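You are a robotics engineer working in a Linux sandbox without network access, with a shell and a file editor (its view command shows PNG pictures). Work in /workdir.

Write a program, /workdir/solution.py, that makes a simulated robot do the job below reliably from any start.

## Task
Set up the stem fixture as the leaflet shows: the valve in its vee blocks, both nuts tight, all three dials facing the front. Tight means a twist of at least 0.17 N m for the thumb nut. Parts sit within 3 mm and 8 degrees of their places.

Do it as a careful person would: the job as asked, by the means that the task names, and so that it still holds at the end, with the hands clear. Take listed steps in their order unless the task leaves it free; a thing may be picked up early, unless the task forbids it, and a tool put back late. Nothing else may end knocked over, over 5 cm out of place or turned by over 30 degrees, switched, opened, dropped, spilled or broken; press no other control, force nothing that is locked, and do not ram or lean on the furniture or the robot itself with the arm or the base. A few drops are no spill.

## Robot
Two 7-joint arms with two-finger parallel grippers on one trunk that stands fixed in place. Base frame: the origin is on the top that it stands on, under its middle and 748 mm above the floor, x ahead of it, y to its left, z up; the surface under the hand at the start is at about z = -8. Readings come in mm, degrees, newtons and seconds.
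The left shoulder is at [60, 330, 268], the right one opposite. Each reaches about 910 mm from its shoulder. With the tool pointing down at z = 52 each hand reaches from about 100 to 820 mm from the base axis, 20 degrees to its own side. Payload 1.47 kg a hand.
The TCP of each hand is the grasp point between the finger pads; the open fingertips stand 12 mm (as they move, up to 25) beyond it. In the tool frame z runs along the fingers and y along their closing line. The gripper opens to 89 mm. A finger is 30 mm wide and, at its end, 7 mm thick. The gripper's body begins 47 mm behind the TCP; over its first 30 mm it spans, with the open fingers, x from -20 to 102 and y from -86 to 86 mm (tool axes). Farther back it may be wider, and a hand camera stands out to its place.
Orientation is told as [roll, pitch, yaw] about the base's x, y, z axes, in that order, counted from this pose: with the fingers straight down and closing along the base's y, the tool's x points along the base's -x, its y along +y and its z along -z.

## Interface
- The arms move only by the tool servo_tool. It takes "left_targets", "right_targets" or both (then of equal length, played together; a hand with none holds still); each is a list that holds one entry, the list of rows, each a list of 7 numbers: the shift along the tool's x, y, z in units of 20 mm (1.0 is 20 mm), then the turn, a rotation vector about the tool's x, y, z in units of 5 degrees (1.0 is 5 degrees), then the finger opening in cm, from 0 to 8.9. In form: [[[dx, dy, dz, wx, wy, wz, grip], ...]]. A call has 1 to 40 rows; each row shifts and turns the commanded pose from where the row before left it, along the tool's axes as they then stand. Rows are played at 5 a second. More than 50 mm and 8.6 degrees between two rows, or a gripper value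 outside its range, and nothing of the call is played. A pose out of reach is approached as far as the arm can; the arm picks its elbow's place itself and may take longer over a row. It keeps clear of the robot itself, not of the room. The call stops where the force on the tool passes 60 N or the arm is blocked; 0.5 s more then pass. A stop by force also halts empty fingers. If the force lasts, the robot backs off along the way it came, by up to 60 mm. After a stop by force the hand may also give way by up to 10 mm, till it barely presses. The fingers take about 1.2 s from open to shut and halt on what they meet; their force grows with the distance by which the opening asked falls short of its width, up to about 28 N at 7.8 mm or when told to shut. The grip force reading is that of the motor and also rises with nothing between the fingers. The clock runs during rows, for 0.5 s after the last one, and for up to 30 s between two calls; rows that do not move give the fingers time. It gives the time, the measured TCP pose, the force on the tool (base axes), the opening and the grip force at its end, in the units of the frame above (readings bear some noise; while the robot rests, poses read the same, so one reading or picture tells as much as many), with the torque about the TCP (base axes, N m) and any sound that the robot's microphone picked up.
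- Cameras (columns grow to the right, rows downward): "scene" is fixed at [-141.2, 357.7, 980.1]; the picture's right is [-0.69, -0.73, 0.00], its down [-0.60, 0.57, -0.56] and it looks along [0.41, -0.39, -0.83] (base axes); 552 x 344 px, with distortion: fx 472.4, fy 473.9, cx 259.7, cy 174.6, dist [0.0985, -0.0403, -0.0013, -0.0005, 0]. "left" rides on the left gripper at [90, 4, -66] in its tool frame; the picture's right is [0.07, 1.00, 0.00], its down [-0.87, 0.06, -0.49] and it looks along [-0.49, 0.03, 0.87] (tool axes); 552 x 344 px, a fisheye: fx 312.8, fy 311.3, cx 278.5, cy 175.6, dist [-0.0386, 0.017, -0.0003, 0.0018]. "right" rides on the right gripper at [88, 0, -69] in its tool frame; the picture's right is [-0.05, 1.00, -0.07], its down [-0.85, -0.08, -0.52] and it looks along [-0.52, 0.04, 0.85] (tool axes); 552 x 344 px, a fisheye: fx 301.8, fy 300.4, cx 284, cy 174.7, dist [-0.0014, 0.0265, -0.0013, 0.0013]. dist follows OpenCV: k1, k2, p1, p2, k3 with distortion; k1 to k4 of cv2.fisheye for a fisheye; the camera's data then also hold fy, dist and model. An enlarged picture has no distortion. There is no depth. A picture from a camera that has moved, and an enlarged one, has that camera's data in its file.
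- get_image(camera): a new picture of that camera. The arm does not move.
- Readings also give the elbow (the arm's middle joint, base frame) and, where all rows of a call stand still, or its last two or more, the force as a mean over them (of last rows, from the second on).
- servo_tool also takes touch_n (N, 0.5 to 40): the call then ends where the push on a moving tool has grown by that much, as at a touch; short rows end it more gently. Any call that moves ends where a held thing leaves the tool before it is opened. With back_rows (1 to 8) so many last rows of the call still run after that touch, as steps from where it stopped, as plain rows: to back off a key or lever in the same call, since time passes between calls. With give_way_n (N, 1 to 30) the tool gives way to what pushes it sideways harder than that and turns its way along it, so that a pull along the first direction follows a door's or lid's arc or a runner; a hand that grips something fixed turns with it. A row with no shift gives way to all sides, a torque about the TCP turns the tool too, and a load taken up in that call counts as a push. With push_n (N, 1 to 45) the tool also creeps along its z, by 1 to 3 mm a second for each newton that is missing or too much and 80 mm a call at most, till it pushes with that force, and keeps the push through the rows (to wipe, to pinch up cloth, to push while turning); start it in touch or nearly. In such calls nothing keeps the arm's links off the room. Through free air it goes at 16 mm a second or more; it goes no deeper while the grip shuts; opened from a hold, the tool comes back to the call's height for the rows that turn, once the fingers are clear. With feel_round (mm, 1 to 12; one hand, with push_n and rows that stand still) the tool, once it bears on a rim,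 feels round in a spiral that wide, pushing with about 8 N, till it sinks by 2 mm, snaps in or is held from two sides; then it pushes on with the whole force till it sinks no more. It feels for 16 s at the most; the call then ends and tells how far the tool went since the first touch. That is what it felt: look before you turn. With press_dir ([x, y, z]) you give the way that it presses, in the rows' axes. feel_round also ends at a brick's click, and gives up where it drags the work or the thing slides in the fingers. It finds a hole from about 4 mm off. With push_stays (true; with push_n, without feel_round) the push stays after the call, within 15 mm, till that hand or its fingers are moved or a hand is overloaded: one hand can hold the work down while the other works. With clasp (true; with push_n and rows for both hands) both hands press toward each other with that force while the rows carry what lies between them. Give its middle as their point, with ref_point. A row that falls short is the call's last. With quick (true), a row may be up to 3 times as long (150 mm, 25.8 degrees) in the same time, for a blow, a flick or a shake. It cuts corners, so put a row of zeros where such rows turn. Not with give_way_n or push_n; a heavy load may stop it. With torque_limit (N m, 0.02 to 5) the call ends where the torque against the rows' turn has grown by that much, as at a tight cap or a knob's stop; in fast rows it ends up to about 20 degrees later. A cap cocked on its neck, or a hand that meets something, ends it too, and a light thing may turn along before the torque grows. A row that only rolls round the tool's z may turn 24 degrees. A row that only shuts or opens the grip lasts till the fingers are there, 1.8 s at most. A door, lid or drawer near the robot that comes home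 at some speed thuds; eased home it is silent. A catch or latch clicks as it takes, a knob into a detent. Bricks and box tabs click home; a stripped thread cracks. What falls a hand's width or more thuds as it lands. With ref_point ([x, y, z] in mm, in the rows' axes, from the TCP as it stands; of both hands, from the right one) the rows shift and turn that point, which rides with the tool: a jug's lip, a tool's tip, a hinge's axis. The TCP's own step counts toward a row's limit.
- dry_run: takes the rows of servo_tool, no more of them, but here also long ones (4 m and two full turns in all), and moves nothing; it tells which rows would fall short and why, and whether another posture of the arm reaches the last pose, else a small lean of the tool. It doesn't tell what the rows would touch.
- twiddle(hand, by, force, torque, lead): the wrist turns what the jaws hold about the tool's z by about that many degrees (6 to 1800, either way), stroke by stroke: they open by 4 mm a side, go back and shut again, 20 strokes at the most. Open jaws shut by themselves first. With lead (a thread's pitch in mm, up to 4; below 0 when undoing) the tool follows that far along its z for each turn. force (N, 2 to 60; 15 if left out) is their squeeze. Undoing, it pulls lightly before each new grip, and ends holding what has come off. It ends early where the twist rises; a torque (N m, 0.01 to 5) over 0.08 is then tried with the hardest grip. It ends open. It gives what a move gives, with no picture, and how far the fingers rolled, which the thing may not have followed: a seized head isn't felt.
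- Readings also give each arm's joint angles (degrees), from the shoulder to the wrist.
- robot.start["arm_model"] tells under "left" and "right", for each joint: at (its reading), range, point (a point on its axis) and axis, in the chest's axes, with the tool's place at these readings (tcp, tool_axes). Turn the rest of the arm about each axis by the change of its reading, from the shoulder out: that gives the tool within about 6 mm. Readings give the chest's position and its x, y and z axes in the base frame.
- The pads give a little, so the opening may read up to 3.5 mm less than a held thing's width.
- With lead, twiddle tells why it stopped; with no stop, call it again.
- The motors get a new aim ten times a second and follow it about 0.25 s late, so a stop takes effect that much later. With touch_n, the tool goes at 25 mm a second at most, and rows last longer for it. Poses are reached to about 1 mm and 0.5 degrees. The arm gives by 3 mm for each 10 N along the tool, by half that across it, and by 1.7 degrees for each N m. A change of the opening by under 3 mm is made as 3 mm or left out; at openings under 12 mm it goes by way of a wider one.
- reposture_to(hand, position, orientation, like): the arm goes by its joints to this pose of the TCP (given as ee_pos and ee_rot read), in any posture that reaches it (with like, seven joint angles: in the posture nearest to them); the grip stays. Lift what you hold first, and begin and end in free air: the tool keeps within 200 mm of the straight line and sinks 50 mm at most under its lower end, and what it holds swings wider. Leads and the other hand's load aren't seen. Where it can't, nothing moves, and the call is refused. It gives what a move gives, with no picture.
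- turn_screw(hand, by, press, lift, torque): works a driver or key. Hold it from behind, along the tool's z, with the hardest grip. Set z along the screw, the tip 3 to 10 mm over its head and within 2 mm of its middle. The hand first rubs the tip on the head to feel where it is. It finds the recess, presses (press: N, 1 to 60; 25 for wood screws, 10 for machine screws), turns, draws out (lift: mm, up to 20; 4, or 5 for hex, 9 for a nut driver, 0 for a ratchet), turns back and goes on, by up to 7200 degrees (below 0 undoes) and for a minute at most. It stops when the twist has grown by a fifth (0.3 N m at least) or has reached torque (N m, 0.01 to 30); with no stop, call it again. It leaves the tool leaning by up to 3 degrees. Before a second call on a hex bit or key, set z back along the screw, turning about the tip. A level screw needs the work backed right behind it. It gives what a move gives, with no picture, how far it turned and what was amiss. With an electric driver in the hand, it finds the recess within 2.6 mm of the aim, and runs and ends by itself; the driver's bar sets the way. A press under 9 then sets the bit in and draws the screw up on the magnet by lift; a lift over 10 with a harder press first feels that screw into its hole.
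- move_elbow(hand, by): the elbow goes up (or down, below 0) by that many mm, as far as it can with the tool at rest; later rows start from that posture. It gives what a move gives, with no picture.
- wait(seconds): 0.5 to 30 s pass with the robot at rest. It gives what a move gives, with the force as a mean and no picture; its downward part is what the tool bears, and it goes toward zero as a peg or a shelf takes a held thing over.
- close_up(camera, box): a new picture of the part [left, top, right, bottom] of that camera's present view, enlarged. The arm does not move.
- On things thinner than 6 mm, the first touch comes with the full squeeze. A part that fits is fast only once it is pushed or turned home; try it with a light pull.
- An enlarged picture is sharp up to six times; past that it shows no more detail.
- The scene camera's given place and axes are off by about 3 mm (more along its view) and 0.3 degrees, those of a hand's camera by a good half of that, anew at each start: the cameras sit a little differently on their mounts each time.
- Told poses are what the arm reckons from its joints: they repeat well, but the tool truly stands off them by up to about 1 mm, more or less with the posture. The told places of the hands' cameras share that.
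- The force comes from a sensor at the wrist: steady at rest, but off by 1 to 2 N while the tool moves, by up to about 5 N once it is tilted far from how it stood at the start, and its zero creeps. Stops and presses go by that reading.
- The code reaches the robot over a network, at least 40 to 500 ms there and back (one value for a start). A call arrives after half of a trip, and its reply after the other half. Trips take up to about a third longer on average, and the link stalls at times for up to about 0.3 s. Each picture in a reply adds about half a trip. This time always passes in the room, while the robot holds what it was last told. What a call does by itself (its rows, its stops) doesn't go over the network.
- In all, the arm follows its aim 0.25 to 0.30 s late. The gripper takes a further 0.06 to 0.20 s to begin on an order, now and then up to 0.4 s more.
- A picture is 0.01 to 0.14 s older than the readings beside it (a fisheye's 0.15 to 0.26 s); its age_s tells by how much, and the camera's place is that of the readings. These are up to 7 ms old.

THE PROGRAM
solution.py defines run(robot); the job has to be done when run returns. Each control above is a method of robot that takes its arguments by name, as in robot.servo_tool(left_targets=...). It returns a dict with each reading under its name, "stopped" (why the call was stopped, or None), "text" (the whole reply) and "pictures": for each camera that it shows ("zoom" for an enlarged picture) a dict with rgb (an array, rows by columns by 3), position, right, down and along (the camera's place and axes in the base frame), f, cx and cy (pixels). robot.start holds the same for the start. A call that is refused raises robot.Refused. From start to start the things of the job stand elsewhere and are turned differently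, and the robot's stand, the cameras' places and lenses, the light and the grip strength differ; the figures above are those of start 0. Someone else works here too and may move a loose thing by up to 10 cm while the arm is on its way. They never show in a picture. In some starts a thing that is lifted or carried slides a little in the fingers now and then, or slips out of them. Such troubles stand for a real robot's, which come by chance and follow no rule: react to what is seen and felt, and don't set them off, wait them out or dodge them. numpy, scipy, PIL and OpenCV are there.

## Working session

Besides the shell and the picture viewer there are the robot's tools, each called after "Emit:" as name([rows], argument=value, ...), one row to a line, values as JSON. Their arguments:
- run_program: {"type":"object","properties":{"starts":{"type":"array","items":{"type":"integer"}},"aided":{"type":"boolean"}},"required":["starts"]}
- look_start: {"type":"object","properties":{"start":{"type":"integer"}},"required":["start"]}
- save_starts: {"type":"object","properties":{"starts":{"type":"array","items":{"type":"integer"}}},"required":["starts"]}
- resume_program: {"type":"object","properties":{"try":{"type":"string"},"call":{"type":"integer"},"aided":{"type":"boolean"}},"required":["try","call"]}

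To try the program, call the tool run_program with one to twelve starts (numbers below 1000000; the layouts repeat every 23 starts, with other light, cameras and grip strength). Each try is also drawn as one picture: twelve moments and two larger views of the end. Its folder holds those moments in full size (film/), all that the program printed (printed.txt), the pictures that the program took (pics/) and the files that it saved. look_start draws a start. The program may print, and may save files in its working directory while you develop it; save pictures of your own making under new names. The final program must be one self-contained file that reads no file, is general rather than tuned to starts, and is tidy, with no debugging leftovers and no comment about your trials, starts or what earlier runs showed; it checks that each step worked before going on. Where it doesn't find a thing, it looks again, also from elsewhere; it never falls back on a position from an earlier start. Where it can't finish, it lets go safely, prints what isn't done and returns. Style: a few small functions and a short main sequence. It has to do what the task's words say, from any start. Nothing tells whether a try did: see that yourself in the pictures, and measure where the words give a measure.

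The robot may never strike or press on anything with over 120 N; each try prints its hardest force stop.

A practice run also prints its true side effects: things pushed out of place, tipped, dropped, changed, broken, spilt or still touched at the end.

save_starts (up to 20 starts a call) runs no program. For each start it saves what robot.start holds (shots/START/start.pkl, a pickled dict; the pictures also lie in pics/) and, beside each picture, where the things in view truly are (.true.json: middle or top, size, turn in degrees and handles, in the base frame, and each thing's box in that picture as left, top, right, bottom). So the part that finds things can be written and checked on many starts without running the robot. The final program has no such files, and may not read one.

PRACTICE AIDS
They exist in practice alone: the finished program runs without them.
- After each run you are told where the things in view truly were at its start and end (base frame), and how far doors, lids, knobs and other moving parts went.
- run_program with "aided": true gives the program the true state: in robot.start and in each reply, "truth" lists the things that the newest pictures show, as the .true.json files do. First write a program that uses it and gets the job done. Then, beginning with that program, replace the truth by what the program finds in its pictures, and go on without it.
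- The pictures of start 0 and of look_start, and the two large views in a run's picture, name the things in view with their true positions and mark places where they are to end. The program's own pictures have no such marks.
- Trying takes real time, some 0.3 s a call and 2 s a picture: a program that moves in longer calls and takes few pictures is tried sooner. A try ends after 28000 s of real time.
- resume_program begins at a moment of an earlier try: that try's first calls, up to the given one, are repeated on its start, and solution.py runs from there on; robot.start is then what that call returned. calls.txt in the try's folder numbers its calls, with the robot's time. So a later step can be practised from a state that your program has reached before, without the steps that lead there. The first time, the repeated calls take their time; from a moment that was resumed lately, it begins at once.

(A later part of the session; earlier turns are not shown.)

```bash
cd /workdir && cat src/j_job.py && cat dev/clean.py && cat dev/util.py
```

```text
# ---------------------------------------------------------------- the job

# The leaflet's steps: a part, and where its middle belongs along the plate and over the table.
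STEPS = ([('vee block', x, PLATE_TOP + 15.8) for x in VEE_PINS] + [('end stop', x, PLATE_TOP + 18.65) for x in STOP_PINS]
         + [('valve', np.mean(STOP_PINS), PLATE_TOP + 27.4)] + [('pillar', x, PLATE_TOP + 24.85) for x in STUDS]
         + [('bridge', 0, BRIDGE_TOP - 5.7)] + [('nut', x, BRIDGE_TOP + 7.15) for x in STUDS]
         + [('bush', x, BRIDGE_TOP - 1.7) for x in GAUGE_HOLES] + [('dial', x, BRIDGE_TOP + 30.6) for x in GAUGE_HOLES])
RECHECKS = STEPS[-3:-1]  # the dials that a later one may have brushed
THREAD, PITCH, TIGHTENING = 7.2, 1.15, .25  # a nut's way along the thread, its way in one turn, its twist in N m
ATTEMPTS = 30


def seat_of(bench, name, x, z):
    return bench.plate.pose @ shift(x * bench.scale, 0, z * bench.scale) @ turn(-90 * Y * (name == 'valve'))


def lay_aside(bench, part):
    """Lays a part, or else a neighbour that hems it in, on a clear spot; failing that, shoves it."""
    for other in sorted(bench.loose(), key=lambda thing: norm(thing.middle - part.middle))[:3]:
        if norm(other.middle - part.middle) < other.shape.radius + 70:
            views = examine(bench, other)
            plan = rehearsed(bench, plan_aside, other)
            if plan.hand:
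                carry(bench, plan, views)
                return confirm(bench, other, [portrait(bench, plan.hand, other)])
    plan = rehearsed(bench, plan_shove, part)
    if plan.hand:
        return shove(bench, plan)
    bench.forget(part)
    raise Mishap(f'the {part.name} cannot be gripped')


def lies_on_plate(bench, part):
    corners = apply(inv(bench.plate.pose) @ part.pose, part.shape.corners)
    return (abs(corners[:, :2]) < bench.plate.shape.corners.max(0)[:2] - 3).all(1).any()


def will_be_hemmed_in(bench, part):
    """Whether the finished fixture would keep the fingers from a part."""
    later = copy(bench)
    later.things = [thing for thing in bench.things if thing.fixed]
    later.things += [Thing(step[0], shape_of(step[0], bench.scale), seat_of(bench, *step)) for step in STEPS]
    return norm(part.middle - bench.plate.middle) < 230 and not plan_aside(later, part).hand


def check_seat(bench, part, least_views=1):
    """Makes sure, if need be from more sides, that a part sits at its place, and sees which way a dial faces."""
    views, goal, dial = [], part.pose, part.name == 'dial'
    hand = min(bench.hands, key=lambda h: distance(h.pose, goal))
    for side, leeway in ((0, .15), (-.8, .22), (.8, .3)):
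        if side or distance(hand.pose, goal) > 130:
            hand = bench.aim(part.middle, 230, unit(Z + side * bench.plate.pose[:3, 1]))
        views.append(portrait(bench, hand, part))
        score, pose = best_of(refine(part.shape, start, views, (1, 1, 3, 3, 3, 8), known=True)
                              for start in goal @ spins(12 if dial else 1))
        in_place = norm((pose - goal)[:3, 3] * [.7, .7, 1]) < 2.5 + dial and angle(pose[:3, 2], goal[:3, 2]) < 6
        part.fixed = in_place and score > max(.35, USUAL_MATCH[part.name] - leeway)
        if part.fixed and len(views) >= least_views:
            part.pose = goal @ turn(bearing((inv(goal) @ pose)[:, 0]) * Z * dial)
            return
    starts = [shift(0, 0, height) @ goal for height in range(0, 60, 4)] + list(goal @ (spins(12) if dial else [UPSIDE_DOWN]))
    score, part.pose = best_of(track(part.shape, start, views, FREE, 10, True) for start in starts)
    if score < .35:
        bench.forget(part)
    raise Mishap(f'the {part.name} does not sit at its place')


def take_again(bench, part, goal):
    """Grips a part on the fixture so that it can be turned to a goal."""
    plan = rehearsed(bench, plan_turn, part, goal)
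    if not plan.hand:
        raise Mishap(f'the {part.name} cannot be gripped')
    hover_over(bench, plan)
    grasp(plan)
    return plan


def screw_down(bench, nut, seat):
    """Turns a nut till it has withstood the tightening twist twice; tells whether it has, down on the bridge."""
    plan, stalls = take_again(bench, nut, nut.pose), 0
    hand = plan.hand
    for _ in range(8):
        lead = PITCH if hand.pose[2, 3] - plan.pick[2, 3] > seat[2, 3] - nut.pose[2, 3] + 1 else .05
        hand.read(hand.robot.twiddle(hand=hand.side, by=1080, lead=lead, torque=TIGHTENING))
        stalls = stalls + 1 if 'rose to the torque' in hand.reply['text'] else 0
        if stalls == 2:
            break
    let_go(plan)
    nut.pose = seat
    check_seat(bench, nut)
    return stalls == 2


def face_front(bench, dial, seat):
    """Tells whether a dial is seen to stand straight in its bush and face the front, and else turns it that way."""
    if dial.fixed:
        check_seat(bench, dial, 2)
    off = bearing((inv(seat) @ dial.pose)[:, 0])
    if dial.fixed and abs(off) <= 3:
        return True
    plan = take_again(bench, dial, seat @ turn((off - np.clip(off, -120, 120)) * Z))
    plan.hand.move(plan.place)
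    let_go(plan)
    dial.pose, dial.fixed = plan.goal, True
    return False


def better_laid_aside(bench, part, goals, costs):
    """Whether a part gets to a goal more easily if it is set down and taken anew on the way."""
    direct = plan_move(bench, part, goals, costs).cost
    aside = plan_aside(bench, part) if direct > 5 else Plan()
    return aside.hand and aside.cost + plan_move(bench, Thing(part.name, part.shape, aside.goal), goals, costs).cost < direct - 1


def bring(bench, name, seat):
    """One move toward having a part of that name at its seat; gives the part once it is there."""
    find_again(bench, name)
    strays = [part for part in bench.loose()
              if lies_on_plate(bench, part) or (name == 'bridge' and will_be_hemmed_in(bench, part))]
    if strays and [part.name for part in strays] != [name]:
        return lay_aside(bench, max(strays, key=lambda part: part.middle[2]))
    if not bench.loose(name):
        raise Mishap(f'no {name} is to be found')
    goals = seat @ (spins(24) if name == 'dial' else symmetries(name))
    costs = (name == 'dial') * 2 * np.sqrt(angle(goals[:, :3, 0], seat[:3, 0]) / 180)
    part = min(strays or bench.loose(name), key=lambda p: plan_move(bench, p, goals, costs).cost)
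    if better_laid_aside(bench, part, goals, costs):
        return lay_aside(bench, part)
    views = examine(bench, part)
    plan = rehearsed(bench, plan_move, part, goals, costs)
    if not plan.hand:
        return lay_aside(bench, part)
    carry(bench, plan, views, bench.named('bridge')[0] if name in ('bush', 'dial') else bench.plate)
    check_seat(bench, part)
    return part


def set_dial(bench, seat):
    """One move toward having a dial in a bush and facing the front; tells whether it does."""
    for dial in bench.named('dial'):
        if distance(dial.pose, seat) < 7:
            return face_front(bench, dial, seat)
    bring(bench, 'dial', seat)
    return False


def persist(step, *arguments):
    """Repeats a step till it gives a result, also after mishaps."""
    trouble = 'it does not come right'
    for _ in range(ATTEMPTS):
        try:
            if result := step(*arguments):
                return result
        except Mishap as mishap:
            trouble = str(mishap)
    raise Mishap(trouble)


def fit(bench, name, x, z):
    """Does one of the leaflet's steps."""
    seat = seat_of(bench, name, x, z)
    if name == 'dial':
        persist(set_dial, bench, seat)
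    elif name == 'nut':
        persist(screw_down, bench, persist(bring, bench, name, seat @ shift(0, 0, THREAD)), seat)
    else:
        persist(bring, bench, name, seat)


def survey(bench):
    views = find_plate(bench)
    find_leaflet(bench, views)
    measure_plate(bench)
    find_tray(bench, views)
    search(bench, COUNTS, bench.plate.middle)
    settle_heights(bench)


def run(robot):
    bench, to_do = Bench(robot), STEPS + RECHECKS
    try:
        survey(bench)
        while to_do:
            fit(bench, *to_do[0])
            to_do.pop(0)
    except Mishap as mishap:
        print(f'Not done: {", ".join(name for name, _, _ in dict.fromkeys(to_do))} ({mishap}).')
    for hand in bench.hands:
        with suppress(Mishap):
            bench.park(hand)
exec(open('/workdir/dev/util.py').read())
import json
def shots(d):
    fs=sorted(glob.glob(d+'/pics/*_zoom.png'),key=lambda s:int(os.path.basename(s).split('_')[0]))
    calls=[int(l.split()[0]) for l in open(d+'/calls.txt') if 'close_up' in l]
    return dict(zip(calls,fs))
def view_of(b,side,f):
    h=b.hands[side=='right']; s=json.load(open(f[:-3]+'json')); s['rgb']=cv2.imread(f)[...,::-1]
    h.robot.close_up=lambda **k: dict(pictures=dict(zoom=s))
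    v=h.picture(np.array([300.,0,0]),100); v.screens=b.named('robot','leaflet'); return v
import glob,pickle,sys,numpy as np
np.set_printoptions(precision=2,suppress=True,linewidth=200)
sys.path.insert(0,'/workdir')
from mont import mont
for _f in sorted(glob.glob('/workdir/src/*.py')): exec(compile(open(_f).read(),_f,'exec'))
def raw_view(s,e=None):
    T=np.eye(4);T[:3]=np.c_[s['right'],s['down'],s['along'],s['position']]
    T[:3,:3]=Rotation.from_matrix(T[:3,:3]).as_matrix()
    if e is not None: T=T@nudge(e)
    return View(np.dstack([s['rgb']/140,np.ones(s['rgb'].shape[:2])]).astype(np.float32),T,s['f'],(s['cx'],s['cy']),side=s.get('cam'))
def overlay(view,items=(),k=1,gain=(140,140,140),text=None):
    im=np.clip(view.image[...,:3]*gain,0,255).astype(np.uint8); im=cv2.resize(im,None,fx=k,fy=k,interpolation=cv2.INTER_CUBIC)
    for sh,T in items:
        _,px,n,l=drawing(sh,T,view); t=n[:,::-1]*[1,-1]*l[:,None]*.22
        for a,b in zip(px-t,px+t): cv2.line(im,tuple(np.int32(((a+.5)*k-.5)*16)),tuple(np.int32(((b+.5)*k-.5)*16)),(255,0,255),1,cv2.LINE_AA,4)
    if text: cv2.putText(im,text,(3,12),0,.42,(255,255,0),1,cv2.LINE_AA)
    return im
import os,time
def rundir(r,st): return f'/workdir/runs/{int(r):03d}_start{st}'
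def metas(d):
    out=[];f=open(d+'/views.pkl','rb')
    while True:
        try: out.append(pickle.load(f))
        except EOFError: break
    fs=sorted(glob.glob(d+'/pics/*_zoom.png'),key=lambda s:int(os.path.basename(s).split('_')[0]))
    if len(fs)==len(out)+1: fs=fs[1:]
    for m,fn in zip(out,fs): m['file']=fn
    return out
BODY=robot_body([(60,330,268),(60,-330,268)])
def load(m):
    rgb=cv2.imread(m['file'])[...,::-1]; mask=cv2.imdecode(m['mask'],0)
    v=View(np.dstack([rgb/m['colour'],mask]).astype(np.float32),m['pose'],m['focal'],m['centre'],[BODY],m['side']); v.n=m['n']; v.m=m
    return v
def P(T):
    if T is None: return None
    return '(%.1f %.1f %.1f|x%.0f z%.0f/%.0f)' % (*T[:3, 3], bearing(T[:3, 0]), angle(T[:3, 2], Z), bearing(T[:3, 2]))
NAMES={'vee block':'vee block','end stop':'end stop','spacer pillar':'pillar','gauge bridge':'bridge','setting valve':'valve','gauge bush':'bush','dial gauge':'dial','thumb nut':'nut'}
def truth_of(ms):
    out={}
    for m in ms:
        for t in m['truth'] or []: out[(t['name'],tuple(t['centre']))]=dict(t,name=NAMES[t['name']])
    return list(out.values())
def things_of(m):
    return [BODY]+[Thing(n,shape_of(n,1.06 if n=='leaflet' else 1. if n in ('wall','foot') else m['scale']),T,f) for n,T,f in m['things'] if n!='robot']
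def compare(things,tr,lim=3):
    o=[];used=set()
    for t in tr:
        c=np.array(t['centre']);cand=[x for x in things if x.name==t['name']]
        ctr=lambda x: x.middle
        x=min(cand,key=lambda x:norm(ctr(x)-c),default=None)
        if x is None or norm(ctr(x)-c)>25: o.append(f"MISS {t['name']}{c}t{t['tilt']:.0f}"); continue
        used.add(x); d=ctr(x)-c; dt=angle(x.pose[:3,2],Z)-t['tilt']
        if norm(d)>lim or (abs(dt)>6 and x.name!='valve'): o.append(f"{x.name}{c} d{d.round(1)} t{t['tilt']:.0f}{dt:+.0f}")
    return o+[f"EXTRA {x.name}{P(x.pose)}" for x in things if x.name in COUNTS and x not in used]
class FakeRobot:
    Refused=KeyError
    def __init__(s): s.start=pickle.load(open('/workdir/shots/0/start.pkl','rb'))
def bench_of(m):
    b=Bench(FakeRobot()); b.things=things_of(m); b.floor,b.scale=m['floor'],m['scale']; b.named('wall') and b.share_room(); return b
def at_call(ms,c): return [m for m in ms if m['call']<=c][-1]
```

```bash
cd /workdir && cat src/c_vision.py src/d_find.py
```

```text
# ---------------------------------------------------------------- pictures

FAINT_EDGE = .02


class View:
    """A picture without distortion, its camera's pose, and the things that may hide others in it.

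    The picture's fourth channel is 0 where nothing can be seen, 2 where all is accounted for, and else 1.
    """

    def __init__(self, image, pose, focal, centre, screens=(), side=None):
        self.image, self.pose, self.focal, self.centre = image, pose, focal, np.array(centre)
        self.screens, self.side = list(screens), side
        self.eye = pose[:3, 3]

    def project(self, points):
        local = (points - self.eye) @ self.pose[:3, :3]
        return self.centre + self.focal * local[..., :2] / np.maximum(local[..., 2:], 1)

    def ray(self, pixel):
        return unit(self.pose[:3, :3] @ np.r_[(pixel - self.centre) / self.focal, 1])

    def at_height(self, pixel, height):
        ray = self.ray(pixel)
        return self.eye + ray * (height - self.eye[2]) / min(ray[2], -.05)

    def shows(self, points, border=3):
        pixels = self.project(points)
        shown = ((pixels > border) & (pixels < np.array(self.image.shape[1::-1]) - 1 - border)).all(1)
        shown &= sample(self.image, pixels)[:, 3] > .99
        for screen in self.screens:
            shown &= ~hidden(screen, points, self.eye)
        return shown

    def crop(self, point, radius, size, level=False):
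        """The picture of a ball, size pixels across, if the camera were aimed at it or (level) straight down."""
        pose = moved_to(swing(self.pose[:3, 2], -Z if level else point - self.eye) @ self.pose, self.eye)
        local = apply(inv(pose), point)
        focal, centre = size / 2 * local[2] / radius, (size - 1) / 2 - size / 2 * local[:2] / radius
        old, new = (np.array([[f, 0, c[0]], [0, f, c[1]], [0, 0, 1]])
                    for f, c in ((self.focal, self.centre), (focal, centre)))
        warp = new @ pose[:3, :3].T @ self.pose[:3, :3] @ inv(old)
        smooth = cv2.GaussianBlur(self.image, (0, 0), max(.3, .45 * self.focal / focal))
        return View(cv2.warpPerspective(smooth, warp, (size, size)), pose, focal, centre, self.screens, self.side)

    def without(self, things, margin):
        """This view with the things, or just the edges of those that others can lie on, marked as accounted for."""
        flat = [t for t in things if t.name in (*SUPPORTS, 'foot')]
        solids = [apply(t.pose, solid) for t in things if t not in flat and t.name != 'wall' for solid in t.shape.solids]
        known, image = covered(self, solids, self.image.shape[:2], margin), self.image.copy()
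        for thing in flat:
            _, pixels, normals, lengths = drawing(thing.shape, thing.pose, self)
            along, per_mm = normals[:, ::-1] * [.5, -.5] * lengths[:, None], self.focal / norm(thing.middle - self.eye)
            strokes = list(np.int32(np.stack([pixels - along, pixels + along], 1)))
            cv2.polylines(known, strokes, False, 1, int(2 * margin * per_mm) + 1)
        image[..., 3] *= 1 + known
        return View(image, self.pose, self.focal, self.centre, self.screens, self.side)

    def halved(self):
        return View(cv2.pyrDown(self.image), self.pose, self.focal / 2, self.centre / 2, self.screens, self.side)

    @cached_property
    def slopes(self):
        """Edge strength as a vector at twice the angle of the edge's normal."""
        logs = cv2.GaussianBlur(np.log(self.image[..., :3] + .15), (0, 0), .6)
        dx, dy = (cv2.Scharr(logs, -1, *d) / 32 for d in ((1, 0), (0, 1)))
        field = np.dstack([(dx * dx - dy * dy).mean(2), 2 * (dx * dy).mean(2)])
        field *= cv2.dilate(abs(self.image[..., 3] - 1), np.ones((5, 5)))[..., None] < .02
        return field / np.sqrt(norm(field, axis=2, keepdims=True) + 1e-12)


def sample(image, pixels):
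    flat = np.float32(pixels).reshape(len(pixels), -1, 2) if len(pixels) else np.zeros((1, 1, 2), np.float32)
    values = cv2.remap(image, flat, None, cv2.INTER_LINEAR)
    return values[:len(pixels)].reshape(pixels.shape[:-1] + image.shape[2:])


def covered(view, solids, size, margin):
    """The pixels that convex solids cover, widened by a margin in mm."""
    mask = np.zeros(size, np.uint8)
    for corners in solids:
        outline = cv2.convexHull(np.clip(view.project(corners), -3e4, 3e4).astype(np.int32))
        cv2.fillConvexPoly(mask, outline, 1)
        cv2.polylines(mask, [outline], True, 1, int(2 * margin * view.focal / norm(corners.mean(0) - view.eye)) + 1)
    return mask


def drawing(shape, pose, view):
    """Where a shape's edges fall in a view: (own points, pixels, unit normals, lengths in pixels)."""
    points, tangents = shape.outline(apply(inv(pose), view.eye))
    shown = view.shows(apply(pose, points))
    points, tangents = points[shown], tangents[shown]
    pixels = view.project(apply(pose, points))
    along = view.project(apply(pose, points + tangents)) - pixels
    return points, pixels, unit(along)[:, ::-1] * [1, -1], norm(along, axis=1)


def doubled(normals):
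    return np.c_[normals[:, 0] ** 2 - normals[:, 1] ** 2, 2 * normals.prod(1)]


def nearest_edges(view, pixels, normals, reach):
    """For each drawn point: the offset along its normal to a like edge in the picture, and its clearness."""
    steps = np.arange(-reach - 1, reach + 2.)
    slopes = sample(view.slopes, pixels[:, None] + steps[:, None] * normals[:, None])
    strength = np.maximum(np.einsum('nkd,nd->nk', slopes, doubled(normals)), 0)
    before, here, after = strength[:, :-2], strength[:, 1:-1], strength[:, 2:]
    clear = here ** 2 / (here ** 2 + FAINT_EDGE ** 2) * (here / (norm(slopes[:, 1:-1], axis=2) + 1e-9)) ** 3
    clear *= (here >= before) & (here >= after)
    offsets = steps[1:-1] + np.clip((after - before) / (4 * here - 2 * before - 2 * after + 1e-9), -.5, .5)
    best = np.arange(len(pixels)), (clear * here ** .25 * np.exp(-(offsets / reach) ** 2)).argmax(1)
    return offsets[best], clear[best]


def adjust(shape, pose_in, spreads, views, reaches):
    """Finds the numbers x (about 0, with these spreads) that lay the edges of pose_in(x, view) on the views."""
    x, spreads = np.zeros(len(spreads)), np.array(spreads, float)
    for reach in reaches:
        rows, gaps, weights = [], [], []
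        for view in views:
            points, pixels, normals, lengths = drawing(shape, pose_in(x * spreads, view), view)
            offsets, clear = nearest_edges(view, pixels, normals, reach)
            varied = [view.project(apply(pose_in((x + d) * spreads, view), points)) for d in .01 * np.eye(len(x))]
            rows.append(((varied - pixels) * normals).sum(2).T / .01)
            gaps.append(offsets)
            weights.append(clear * np.minimum(lengths, 4) / (2 * reach ** 2))
        rows, gaps, weights, step = np.vstack(rows), np.hstack(gaps), np.hstack(weights), 0 * x
        for softness in (1, .5, .3, .3):
            weighted = rows.T * weights / (1 + ((gaps - rows @ step) / (softness * reach)) ** 2) ** 2
            step = np.linalg.solve(weighted @ rows + np.eye(len(x)), weighted @ gaps - x)
        x = x + step
    return x * spreads


# ---------------------------------------------------------------- finding things in a picture

# Each tone: the least and the most by which it is redder, bluer and lighter than the table (as logarithms),
# and the change of hue over which the likeness fades.
TONES = {
    'table': ((-.04, -.04, -1), (.04, .04, .3), .08), 'paper': ((.1, .04, -.2), (.35, .25, .9), .08),
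    'iron': ((.07, .06, -1.1), (.3, .3, .05), .1), 'steel': ((.06, .04, -.9), (.35, .28, 1.2), .18),
    'dark': ((-.08, -.08, -3), (.3, .28, -.7), .2), 'blue': ((-1.2, .33, -1.7), (-.08, 1.1, .6), .2),
    'red': ((.8, -.6, -1.4), (2.2, .7, .4), .25), 'green': ((-1.5, -.9, -1), (-.3, 0, .5), .2),
    'face': ((.08, -.06, .2), (.35, .25, 1), .1), 'case': ((.03, 0, -3), (.3, .28, -.25), .2),
    'brass': ((.12, -3.5, -1.7), (.75, -.42, .7), .25), 'wood': ((.3, -.45, -.9), (.85, 0, .5), .13),
}

# How far a thing may be off its pose, along and about three axes.
ON_LEVEL, LYING, FREE = (8, 8, .3, .01, .01, 8), (8, 8, 4, .01, .01, 8), (8, 8, 8, 10, 10, 10)
PINCHED = 1.5, .6, 1.5, 1, .5, 1


def ramp(value, zero, one):
    return np.clip((value - zero) / (one - zero), 0, 1)


def tone_likeness(colours, tones=TONES):
    """How well colours, given as multiples of the table's colour, suit each of the tones."""
    traits = np.log(colours[..., :3] + .04) @ np.float32([[1, 0, 1 / 3], [-1, -1, 1 / 3], [0, 1, 1 / 3]])
    gaps = [norm((traits - np.clip(traits, low, high)) / [fade, fade, .4], axis=-1)
            for low, high, fade in map(TONES.get, tones)]
    return np.float32(1 - np.stack(gaps, -1).clip(0, 1)) * colours[..., 3:].clip(0, 1)


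def surface_tones(shape, pose, view):
    """Pixels on the surface that a view sees of a shape, their tones' numbers and their weights.

    Bright metal that mirrors the table counts for little.
    """
    eye = apply(inv(pose), view.eye)
    points, normals, solids = np.split(shape.patches, [3, 6], 1)
    solids, sight = solids[:, 0].astype(int), unit(eye - points)
    facing = (sight * normals).sum(1)
    mirrors_table = (2 * facing[:, None] * normals - sight) @ pose[2, :3] < 0
    weights = facing * np.where(mirrors_table & np.isin(shape.tones, ('steel', 'brass'))[solids], .15, 1)
    seen = np.flatnonzero(facing > .2)
    seen = seen[~shape.hides(points[seen], eye) & view.shows(apply(pose, points[seen]))]
    tones = np.array([list(TONES).index(tone) for tone in shape.tones])[solids[seen]]
    return view.project(apply(pose, points[seen])), tones, weights[seen] / (weights[seen].sum() + 1)


def match(shape, pose, views, known=False):
    """From 0 to 1: how well the views agree with a shape at this pose; colour counts less for a known thing."""
    agreeing, expected, shown = 0, 15, max(view.shows(apply(pose, shape.patches[::3, :3])).mean() for view in views)
    for view in views:
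        spots, tones, weights = surface_tones(shape, pose, view)
        likeness = tone_likeness(sample(view.image, spots))[np.arange(len(tones)), tones] @ weights
        _, pixels, normals, lengths = drawing(shape, pose, view)
        offsets, clear = nearest_edges(view, pixels, normals, 2)
        agreeing += (clear * np.exp(-(offsets / 1.5) ** 2)) @ lengths * min(1, .15 + .5 * known + 1.2 * likeness)
        expected += lengths.sum()
    return agreeing / expected * ramp(shown, .1, .55)


def framed(views, shape, pose, size=180):
    """The views cut down to a shape, no finer than they are sharp."""
    middle, radius = apply(pose, shape.middle), 1.2 * shape.radius + 4
    return [v.crop(middle, radius, int(min(size, 2.6 * radius * v.focal / norm(middle - v.eye)))) for v in views]


def slide(shape, poses, view, slack):
    """Slides each pose across a view by up to slack; gives (score, pose) at its best place, the best first."""
    cell = max(.7, shape.radius / 30)
    steps = int(slack / cell) + 1
    size = 2 * (int(1.5 * shape.radius / cell) + steps + 3)
    view = view.crop(apply(poses[0], shape.middle), size * cell / 2, size, level=True)
    view.screens = []
    strength = norm(view.slopes, axis=2, keepdims=True)
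    directions = np.exp(2j * np.pi * np.arange(12) / 12)
    alike = np.maximum(unit(view.slopes) @ np.float32([directions.real, directions.imag]), 0)
    edges = cv2.dilate(alike ** 2 * strength ** 2 / (strength ** 2 + 4 * FAINT_EDGE ** 2), np.ones((3, 3)))
    maps = np.ascontiguousarray(np.dstack([cv2.blur(edges, (3, 3)), tone_likeness(view.image)]).transpose(2, 1, 0))
    windows = sliding_window_view(maps, (2 * steps + 1,) * 2, axis=(1, 2))
    found = []
    for pose in poses:
        _, pixels, normals, lengths = drawing(shape, pose, view)
        spots, tones, weights = surface_tones(shape, pose, view)
        layers = np.r_[np.round(bearing(normals) / 15).astype(int) % 12, tones + 12]
        u, v = np.clip(np.round(np.vstack([pixels, spots])).astype(int) - steps, 0, windows.shape[1] - 1).T
        scores = np.tensordot(np.float32(np.r_[lengths / (lengths.sum() + 20), .6 * weights]), windows[layers, u, v], 1)
        middle = apply(pose, shape.middle)
        pixel = view.project(middle) + np.unravel_index(scores.argmax(), scores.shape) - steps
        found.append((scores.max() / 1.6, shift(*(view.at_height(pixel, middle[2]) - middle)) @ pose))
    return sorted(found, key=lambda pair: -pair[0])


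def refine(shape, pose, views, spreads, axes=SAME, known=False):
    """Fits a pose to the views, within spreads along and about the given axes; gives (match, pose).

    The thing may look a percent larger or smaller than its shape.
    """
    for size, reaches in ((90, (4, 3, 2)), (200 if shape.radius < 40 else 330, (4, 3, 2, 2))):
        pivot, cuts = moved_to(axes, apply(pose, shape.middle)), framed(views, shape, pose, size)
        local = inv(pivot) @ pose
        x = adjust(shape, lambda x, _: pivot @ nudge(x[:6]) @ grown(x[6]) @ local, (*spreads, .008), cuts, reaches)
        pose = pivot @ nudge(x[:6]) @ local
    return match(shape, pivot @ nudge(x[:6]) @ grown(x[6]) @ local, cuts, known), pose


def track(shape, pose, views, spreads, slack, known=False):
    """Finds a thing again that may be off its pose by about slack; gives (match, pose)."""
    heights = (0, -5, 5) if spreads == FREE and len(views) > 1 else (0,)
    starts = [pose] + [start for _, start in slide(shape, [shift(0, 0, z) @ pose for z in heights], views[-1], slack)]
    return best_of(refine(shape, start, views, spreads, known=known) for start in starts)


def look_alikes(name, pose):
    """A pose and those that may be mistaken for it: a lying end stop end for end, the bridge shifted along itself."""
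    if name == 'end stop' and freedom(name, pose) == FREE:
        return [pose, pose @ UPSIDE_DOWN]
    return [pose @ shift(x, 0, 0) for x in (range(-100, 101, 20) if name == 'bridge' else [0])]


def laid(shape, orientation, point):
    """The pose of a shape that has this orientation and rests on a level face at a point."""
    corners, middle = apply(orientation, shape.corners), apply(orientation, shape.middle)
    return shift(*(point - [middle[0], middle[1], corners[:, 2].min()])) @ orientation


def peaks(image, spacing, least):
    """Pixels of an image's local maxima, the highest first."""
    v, u = np.nonzero((image >= cv2.dilate(image, np.ones((spacing, spacing)))) & (image > least))
    return np.c_[u, v][np.argsort(-image[v, u])].astype(float)


def tone_spots(shape, view, floor):
    """The spots of the table over which the tone of a shape's first solid gathers."""
    spread = np.sqrt(shape.hulls[0].area) / 8 * view.focal / (view.eye[2] - floor)
    near, far = (cv2.GaussianBlur(tone_likeness(view.image, shape.tones[:1]), (0, 0), k * spread) for k in (1, 3))
    return [view.at_height(pixel, floor + 10) - 10 * Z for pixel in peaks(near - far, int(5 * spread) + 3, .17)[:4]]


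def busy_spots(view, floor):
    """The points, well inside a view, about which edges that no shadow explains run in many directions."""
    per_mm, image = view.focal / (view.eye[2] - floor), view.image.copy()
    image[..., :3] = cv2.GaussianBlur(image[..., :3], (0, 0), 1)
    slopes = View(image, view.pose, view.focal, view.centre).slopes
    foreign = cv2.dilate(1 - tone_likeness(image, ['table', 'wood', 'iron']).max(2), np.ones((5, 5)))
    weight = (ramp(norm(slopes, axis=2), .012, .04) * ramp(foreign, .1, .5))[..., None]
    field = cv2.GaussianBlur(np.dstack([unit(slopes) * weight, weight]), (0, 0), 6 * per_mm)
    pixels = peaks(field[..., 2] - norm(field[..., :2], axis=2), int(20 * per_mm), .05)
    points = [view.at_height(pixel, floor + 18) for pixel in pixels]
    return [point for point in points if view.shows(point + ring(12, 0)).mean() > .7 and in_open(view, [point])[0]]


def in_open(view, points):
    """Whether points lie well away from a view's border and from the fingers."""
    seen = np.pad(np.uint8(view.image[1:-1, 1:-1, 3] > 0), 1)
    room = sample(cv2.distanceTransform(seen, cv2.DIST_L2, 3), view.project(np.array(points)))
    return room * norm(points - view.eye, axis=1) / view.focal > 35


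def find_large(shape, points, views, turns=spins(60), slack=70, spreads=LYING):
    """The best (match, pose) of a large thing that lies near one of the points."""
    found = []
    for point, view in product(points, views):
        if view.shows(np.array([point]))[0]:
            found += slide(shape, [laid(shape, orientation, point) for orientation in turns], view, slack)[:3]
    found.sort(key=lambda pair: -pair[0])
    return best_of(refine(shape, pose, views, spreads) for _, pose in found[:6])


def find_small(name, shape, point, view, handy):
    """The best (match, pose) of a small part that lies near a point."""
    near = view.crop(point + 10 * Z, 28, 40).image
    if name != 'dial' and tone_likeness(near, shape.tones[:1]).mean() < .025:
        return 0, None
    poses = [laid(shape, orientation, point) for orientation in resting_turns(name, handy)]
    found = slide(shape, [moved_to(pose, np.r_[point[:2], pose[2, 3]]) for pose in poses], view,
                  max(22, .9 * shape.radius))
    return best_of(refine(shape, pose, [view], freedom(name, pose)) for score, pose in found[:4] if score > .25)


def way_up(shape, pose, view, radii):
    """The pose of a standing part: upside down if its top shows a rim between these radii, and else upright."""
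    _, pose = track(shape, pose if pose[2, 2] > 0 else pose @ UPSIDE_DOWN, [view], ON_LEVEL, 5)
    cut = framed([view], shape, pose, 110)[0]
    pixels = cut.project(np.array([ring(radius, shape.corners[:, 2].max(), pose) for radius in np.linspace(*radii, 10)]))
    rim = (sample(cut.slopes, pixels) * doubled(unit(pixels[-1] - pixels[0]))).sum(2).max(0)
    return pose if np.median(rim) < .04 else track(shape, pose @ UPSIDE_DOWN, [view], ON_LEVEL, 5)[1]


def freedom(name, pose):
    """How far a part's pose may be from a guess: a part that stands on a face can only shift and spin."""
    return ON_LEVEL if abs(pose[2, 2]) > .9999 and name != 'dial' else FREE


def best_run(votes):
    """The run down one column of votes that has the greatest sum: (sum, its first and last rows, column)."""
    total = np.cumsum(votes, 0)
    gain = total - np.minimum.accumulate(total)
    last, column = np.unravel_index(gain.argmax(), gain.shape)
    return gain.max(), [total[:last + 1, column].argmin(), last], column


def paper_edge(frames, views):
    """The length and pose of the foot of a leaning sheet, where the table most clearly gives way to paper.

    It is looked for along the x and ahead on the y of each frame.
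    """
    xs, ys, found = np.arange(-420., 421, 4), np.arange(130., 331, 4), []
    maps = [np.dstack([tone_likeness(view.image, ['paper', 'table']), view.image[..., 3]]) for view in views]

    def tones(plane, rows):
        points = apply(plane, box(xs, rows, [0])).reshape(len(xs), -1, 3)
        return np.moveaxis([sample(m, view.project(points)) for m, view in zip(maps, views)], 3, 0)

    for frame in frames:
        paper, table, seen = tones(frame, ys)
        votes = (paper[..., 3:] * table[..., 1:-2] * table[..., :-3]).sum(0) / seen[..., 3:].sum(0).clip(1)
        strength, ends, row = best_run(votes - .25)
        found.append((strength, frame @ shift(xs[ends].mean(), ys[row + 2], 0)))
    _, line = best_of(found)
    paper, table, seen = tones(line @ LEANING, np.arange(8, 90, 8))
    _, ends, _ = best_run(((paper - table).sum(0) / seen.sum(0).clip(1)).mean(1, keepdims=True) - .05)
    return np.ptp(xs[ends]) + 2, line @ shift(xs[ends].mean() + 2, 0, 0)


def best_of(found):
    return max(found, key=lambda entry: entry[0], default=(0, None))
```

```bash
cd /workdir && cat src/f_bench.py && sed -n 1,140p src/e_arm.py && head -70 runs/042_start1006/calls.txt | cut -c1-140
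```

```text
# ---------------------------------------------------------------- the bench: what is known of it, and getting about

SIGHT_LINES = np.array([Z] + [apply(spin @ turn(lean * Y), Z) for lean in (16, 32, 48) for spin in spins(10)])
BERTHS = [(swung, 290, 60) for swung in (70, 55)] + [(swung, 230, 340) for swung in (40, 20, 0, -15, -30)]


class Bench:
    def __init__(self, robot):
        self.hands = [Hand(robot, side) for side in ('left', 'right')]
        self.things = [robot_body([hand.shoulder for hand in self.hands])]
        self.things += [Thing('foot', shape_of('foot', 1.), shift(*hand.shoulder[:2], 0), True) for hand in self.hands]
        self.floor, self.scale, self.lost, self.false_finds = -8., 1., [], []
        self.random = np.random.default_rng(0)

    def named(self, *names):
        return [thing for thing in self.things if thing.name in names]

    def loose(self, *names):
        return [thing for thing in self.named(*names or COUNTS) if not thing.fixed]

    def lacks(self, name):
        return len(self.named(name)) < COUNTS[name]

    @property
    def plate(self):
        return self.named('plate')[0]

    def extras(self):
        """The finds in excess of the kit: those that lie oddly, or else the latest."""
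        ranked = sorted(self.things, key=lambda t: (not t.fixed, freedom(t.name, t.pose) == FREE))
        return [part for name, count in COUNTS.items() for part in [t for t in ranked if t.name == name][count:]]

    def forget(self, part, false=False):
        self.things.remove(part)
        self.lost.append(part)
        if false:
            self.false_finds.append(part)

    def doubt(self, name, pose):
        """How much speaks against a find: all such parts are known, or a like find there has proved false."""
        false = sum(old.name == name and distance(old.pose, pose) < 15 for old in self.false_finds)
        return .15 * (not self.lacks(name)) + .08 * min(false, 3)

    def relief(self, *without):
        return Relief([thing for thing in self.things if thing not in without], self.floor)

    def unwind(self, hand):
        """Takes a free arm high over the table, where the upper arm is near upright, and back to its plain posture."""
        upright = shift(*hand.shoulder) @ turn(-35 * hand.outward * Z) @ shift(440, 0, 63) @ turn(180 * Z) @ DOWN
        way = hand.route(hand.pose, hand.roll, upright, self.relief(), hand.skin(0, WIDE_OPEN))
        straight_up = moved_to(hand.pose, np.r_[hand.pose[:2, 3], max(hand.pose[2, 3], upright[2, 3])])
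        hand.follow(way + [upright] if way and hand.reaches(way + [upright]) else [straight_up])
        hand.reposture(upright, [35, 0, 0, 100, 0, 80, 0])

    def limber(self, hand):
        """Sees to a free arm's posture: a wound-up shoulder, a flipped wrist, a sagging elbow."""
        if abs(hand.joints[2]) > 100 or (abs(hand.joints[4]) > 100 and hand.joints[5] < -20):
            self.unwind(hand)
        hand.mind_elbow()

    def travel(self, hand, goal, relief, load=()):
        """Takes a hand over everything to a pose; tells whether the arm could."""
        if not load:
            self.limber(hand)
        hand.opening = 0 if load else WIDE_OPEN
        skin = np.vstack([hand.skin(hand.width, max(hand.width, hand.opening)), *load])
        way = hand.route(hand.pose, hand.roll, goal, relief, skin)
        if not way or not hand.reaches(way + [goal]):
            hand.snags.append(goal)
            return False
        while hand.cramped and len(way) > 5:
            hand.follow(way[:5])
            hand.mind_elbow()
            del way[:5]
        hand.follow(way + [goal])
        hand.mind_elbow()
        return True

    def share_room(self):
        """Gives each arm a berth to wait in, out at its side or else high up, and the things to keep its links off."""
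        wall = self.named('wall')[0]
        for hand, other in zip(self.hands, self.hands[::-1]):
            berths = np.array([shift(*hand.shoulder) @ turn(swung * hand.outward * Z) @ shift(out, 0, up)
                               @ turn(100 * hand.outward * Z) @ DOWN for swung, out, up in BERTHS])
            clear = self.relief().headroom(berths, lathe([(100, -30), (170, 0)]))[0] > 0
            hand.berth = berths[clear.argmax() if clear.any() else -1]
            hand.cramped = wall.shape.outside(apply(inv(wall.pose), [hand.shoulder]))[0] < 400
            other.obstacles = self.named('wall', 'leaflet') + [Thing('hand', shape_of('hand', 1.), hand.berth),
                                                               Thing('work', shape_of('work', 1.), self.plate.pose)]

    def park(self, hand):
        if not hand.parked and not self.travel(hand, hand.berth, self.relief()):
            self.unwind(hand)
            raise Mishap(f'the {hand.side} arm cannot get out of the way')

    def make_room(self, hand):
        self.park(self.hands[hand is self.hands[0]])

    def screened(self, point, others):
        """For each other point: whether a fixed thing stands between it and this point."""
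        return np.any([hidden(thing, others, point) for thing in self.things
                       if thing.fixed and thing.shape.outside(apply(inv(thing.pose), [point]))[0] > 2], 0)

    def picture(self, hand, point, radius):
        hand.settle()
        view = hand.picture(point, radius)
        view.screens = self.named('robot', 'leaflet')
        return view

    def aim(self, point, away, direction=Z, hands=None):
        """Brings a camera to look at a point from about that direction; gives the hand that carries it."""
        lines = apply(swing(Z, direction), SIGHT_LINES)
        lines = list(lines[~self.screened(point, point + away * lines)])
        relief, options = self.relief(), {}
        for hand in hands or self.hands:
            held = spins(18) @ DOWN @ turn(20 * Y) @ shift(*-hand.mount[:3, 3])
            poses = np.vstack([shift(*point + away * line) @ swing(Z, line) @ held for line in lines or [Z]])
            costs = ((angle(apply_each(poses, hand.mount[:3, 3]) - point, direction) / 28) ** 2 + .5 * hand.parked
                     + abs(hand.posture(poses)[2] - hand.roll) / 300)
            clear = relief.headroom(poses, 1.25 * hand.skin(88, 88)[::3])[2] > 25
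            options[hand] = poses, np.where(clear, costs, np.inf)
        for _ in range(8):
            totals = {hand: costs + hand.strain(poses) for hand, (poses, costs) in options.items()}
            hand = min(totals, key=lambda h: totals[h].min())
            if np.isfinite(totals[hand].min()):
                self.make_room(hand)
                if self.travel(hand, options[hand][0][totals[hand].argmin()], relief):
                    return hand
        raise Mishap('no camera can be brought to look there')

    def look(self, point, radius, away, direction=Z, hands=None):
        return self.picture(self.aim(point, away, direction, hands), point, radius)


# ---------------------------------------------------------------- obstacles

class Relief:
    """The height of the highest thing over each spot, also with everything widened by each of the MARGINS."""
    CELL, CORNER, SIZE, MARGINS = 1.5, np.array([-300, -1000]), np.array([960, 1340]), (1, 3, 8)

    def __init__(self, things, floor):
        self.floor, heights = floor, np.full(self.SIZE, floor, np.float32)
        for thing in things:
            for corners, planes in zip(thing.shape.solids, thing.shape.planes):
                self.raise_to(heights, apply(thing.pose, corners), planes @ inv(thing.pose))
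        self.maps = [cv2.dilate(heights, cv2.getStructuringElement(cv2.MORPH_ELLIPSE, (2 * m + 1,) * 2))
                     for m in self.MARGINS]

    def raise_to(self, heights, corners, planes):
        cells = np.round((corners[:, :2] - self.CORNER) / self.CELL).astype(np.int32)
        low, high = np.clip([cells.min(0), cells.max(0)], 0, self.SIZE - 1)
        shadow = np.zeros(high - low + 1, np.uint8)
        cv2.fillConvexPoly(shadow, cv2.convexHull(np.int32(cells - low)[:, ::-1].copy()), 1)
        cells, roof = np.argwhere(shadow) + low, planes[planes[:, 2] > .05]
        top = (-((cells * self.CELL + self.CORNER) @ roof[:, :2].T + roof[:, 3]) / roof[:, 2]).min(1)
        heights[tuple(cells.T)] = np.maximum(heights[tuple(cells.T)], top)

    def headroom(self, poses, points):
        """For each margin and pose: how far the points, carried by that pose, stay above everything."""
        room, points = np.zeros((3, len(poses))), np.float32(np.c_[points, np.ones(len(points))].T)
        for first in range(0, len(poses), 100):
            placed = np.float32(poses[first:first + 100, :3]) @ points
            i, j = (np.int32(placed[:, k] / self.CELL + float(.5 - self.CORNER[k] / self.CELL)).clip(0, self.SIZE[k] - 1)
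                    for k in (0, 1))
            cells = i * self.SIZE[1] + j
            room[:, first:first + 100] = [(placed[:, 2] - heights.take(cells)).min(1) for heights in self.maps]
        return room

    def lifted_over(self, poses, points):
        """A row of poses, raised in one hump so that the points pass well over everything."""
        tight, _, wide = self.headroom(poses, points)
        over_floor = (poses[:, 2, :3] @ points.T).min(1) + poses[:, 2, 3] - self.floor
        needed = poses[:, 2, 3] + np.maximum(22 - np.maximum(wide, tight - 90), 68 - over_floor).clip(0)
        needed = sliding_window_view(np.pad(needed, 3, 'edge'), 7).max(1)
        poses[:, 2, 3] = np.minimum(np.maximum.accumulate(needed), np.maximum.accumulate(needed[::-1])[::-1])
        return poses

    def crowding(self, poses, points):
        """A cost for each pose that grows as the points come near things, and is infinite if they touch."""
        tight, near, wide = self.headroom(poses, points)
        return np.where(tight < 1.2, np.inf, 1.5 * (near < 1.2) + .3 * (wide < 1.2) + .6 * ramp(near, 4, 1.2))


def robot_body(shoulders):
    """The columns of the arms and the mast between them."""
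    solids = [lathe([(56, -10), (50, 60)]), box([-90, 80], [-28, 28], [60, 102]),
              np.vstack([ring(20, 100), ring(20, 700, shift(-220, 0, 0))])]
    for x, y, _ in shoulders:
        solids += [lathe([(67, 0), (66, 14)], shift(x, y, 0)), lathe([(50, 0), (52, 330)], shift(x, y, 0))]
    return Thing('robot', Shape([('dark', solid) for solid in solids]), SAME, True)


# ---------------------------------------------------------------- the hands

DOWN, WIDE_OPEN = UPSIDE_DOWN, 88.
UPPER_ARM, FOREARM, WRIST_OFFSET, WRIST = 298., 351., 76., -247 * Z
TUCK = 25  # how far, at least, the elbow of an outstretched arm leans away from a wall
NEAR_TABLE = box(range(100, 400, 6), range(-380, 381, 6), [0])


class Mishap(Exception):
    """A step did not go as planned."""


def fingertip(opening):
    """How far the fingertips stand beyond the TCP."""
    return np.sqrt(55 ** 2 - (opening / 2 - 9) ** 2) - 30


@lru_cache(64)
def fingers(narrow, wide):
    """The room that the fingers take up between two openings."""
    inner, outer, tip = narrow / 2, wide / 2, max(fingertip(narrow), fingertip(wide))
    knuckle = (inner + 3, tip - 42), (outer + 18, tip - 41), (min(outer + 62, 86), tip - 68), (86, -77), (12, -77)
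    solids = [box([-15.5, 15.5], [inner, outer + 7], [tip - 44, tip]),
              box([-8, 8], [inner + 7, outer + 13], [tip - 44, tip - 8]),
              np.array([(x, y, z) for x in (-15, 15) for y, z in knuckle])]
    return Shape([('dark', solid * [1, side, 1]) for solid in solids for side in (-1, 1)])


def between(a, b, step, degrees=7.8):
    """Poses on the straight way from a to b, without a."""
    rotation = rotation_vector(inv(a) @ b)
    count = int(max(distance(a, b) / step, norm(rotation) / degrees)) + 1
    return [moved_to(a @ turn(rotation * t), a[:3, 3] * (1 - t) + b[:3, 3] * t) for t in np.arange(1, count + 1) / count]


class Hand:
    def __init__(self, robot, side):
        self.robot, self.side, self.outward = robot, side, 1 if side == 'left' else -1
        self.read(robot.start)
        self.opening, self.lens = self.width, robot.start['pictures'][side]
        self.mount = inv(self.pose) @ camera_pose(self.lens)
        self.mount_error, self.table_colour, self.snags, self.obstacles = SAME, None, [], []
        self.berth, self.cramped = self.pose, True
        self.shoulder = np.add(robot.start['chest position'], robot.start['arm_model'][side]['point'][0])
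        camera = box([-18, 22], [-22, 22], [-36, 17]) + self.mount[:3, 3]
        self.body = Shape([('dark', np.vstack([box([-22, 22], [-60, 60], [-47]), box([-40, 40], [-62, 62], [-95, -150])])),
                           ('dark', camera), ('dark', np.vstack([camera[::2], box([35], [-12, 12], [-110, -150])])),
                           ('dark', lathe([(48, -150), (52, -290)], sides=12))])

    @property
    def parked(self):
        return distance(self.pose, self.berth) < 10

    def read(self, reply, aim=None):
        """Takes in a reply's readings; aim is the pose that the arm was told to end in, if that is known."""
        self.reply, self.width, self.still = reply, reply[f'{self.side}_grip_width'], False
        tilt = Rotation.from_euler('xyz', reply[f'{self.side}_ee_rot'], degrees=True).as_rotvec(degrees=True)
        self.aim = self.pose = shift(*reply[f'{self.side}_ee_pos']) @ turn(tilt) @ DOWN
        self.joints = np.array(reply[f'{self.side}_joint angles'])
        self.roll = self.joints[6] * self.outward
        if aim is not None and not reply['stopped'] and distance(aim, self.pose) < 2:
            error = inv(aim) @ self.pose
            self.aim = aim @ nudge(.3 * np.r_[error[:3, 3], rotation_vector(error)])

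    def rows(self, poses):
        steps = inv([self.aim, *poses[:-1]]) @ poses
        return np.c_[steps[:, :3, 3] / 20, rotation_vector(steps) / 5, np.full(len(steps), self.opening / 10)].tolist()

    def play(self, poses, **options):
        """Moves through the poses; tells whether it got through."""
        for stage in np.array_split(poses, (len(poses) + 39) // 40):
            self.read(self.robot.servo_tool(**{f'{self.side}_targets': [self.rows(stage)]}, **options), stage[-1])
            if self.reply['stopped'] or ('out of reach' in self.reply['text'] and distance(self.pose, stage[-1]) > 6):
                return False
        return True

    def move(self, pose, step=40., **options):
        return self.play(between(self.aim, pose, step), **options)

    def rise(self, height, step=25., **options):
        return self.move(shift(0, 0, height) @ self.aim, step, **options)

1 0.3 s dry_run
2 2.2 s servo_tool
3 4.1 s servo_tool
4 6.1 s servo_tool
5 7.3 s move_elbow
6 9.1 s move_elbow
7 9.4 s dry_run
8 11.3 s servo_tool
9 12.4 s move_elbow
10 14.3 s servo_tool
11 15.5 s move_elbow
12 17.6 s servo_tool
13 18.9 s wait
14 19.2 s close_up
15 20.8 s wait
16 21.1 s close_up
17 25.6 s dry_run
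18 30.0 s servo_tool
19 30.3 s dry_run
20 34.7 s servo_tool
21 36.1 s wait
22 36.5 s close_up
23 37.0 s dry_run
24 41.0 s servo_tool
25 42.3 s wait
26 42.6 s close_up
27 44.0 s dry_run
28 48.6 s servo_tool
29 49.0 s dry_run
30 54.9 s servo_tool
31 56.3 s wait
32 56.6 s close_up
33 57.2 s dry_run
34 59.6 s servo_tool
35 61.0 s wait
36 61.3 s close_up
37 61.8 s dry_run
38 65.7 s servo_tool
39 67.0 s wait
40 67.3 s close_up
41 67.7 s dry_run
42 71.8 s servo_tool
43 73.1 s wait
44 73.4 s close_up
45 73.9 s dry_run
46 79.4 s servo_tool
47 81.1 s move_elbow
48 81.4 s dry_run
49 87.2 s servo_tool
50 88.6 s wait
51 89.0 s close_up
52 89.5 s dry_run
53 92.0 s servo_tool
54 93.2 s wait
55 93.6 s close_up
56 94.1 s dry_run
57 98.3 s servo_tool
58 99.7 s wait
59 100.1 s close_up
60 100.5 s dry_run
61 104.5 s servo_tool
62 105.8 s wait
63 106.2 s close_up
64 109.0 s dry_run
65 112.3 s servo_tool
66 113.7 s wait
67 114.0 s close_up
68 114.9 s dry_run
69 117.6 s servo_tool
70 118.9 s wait
```

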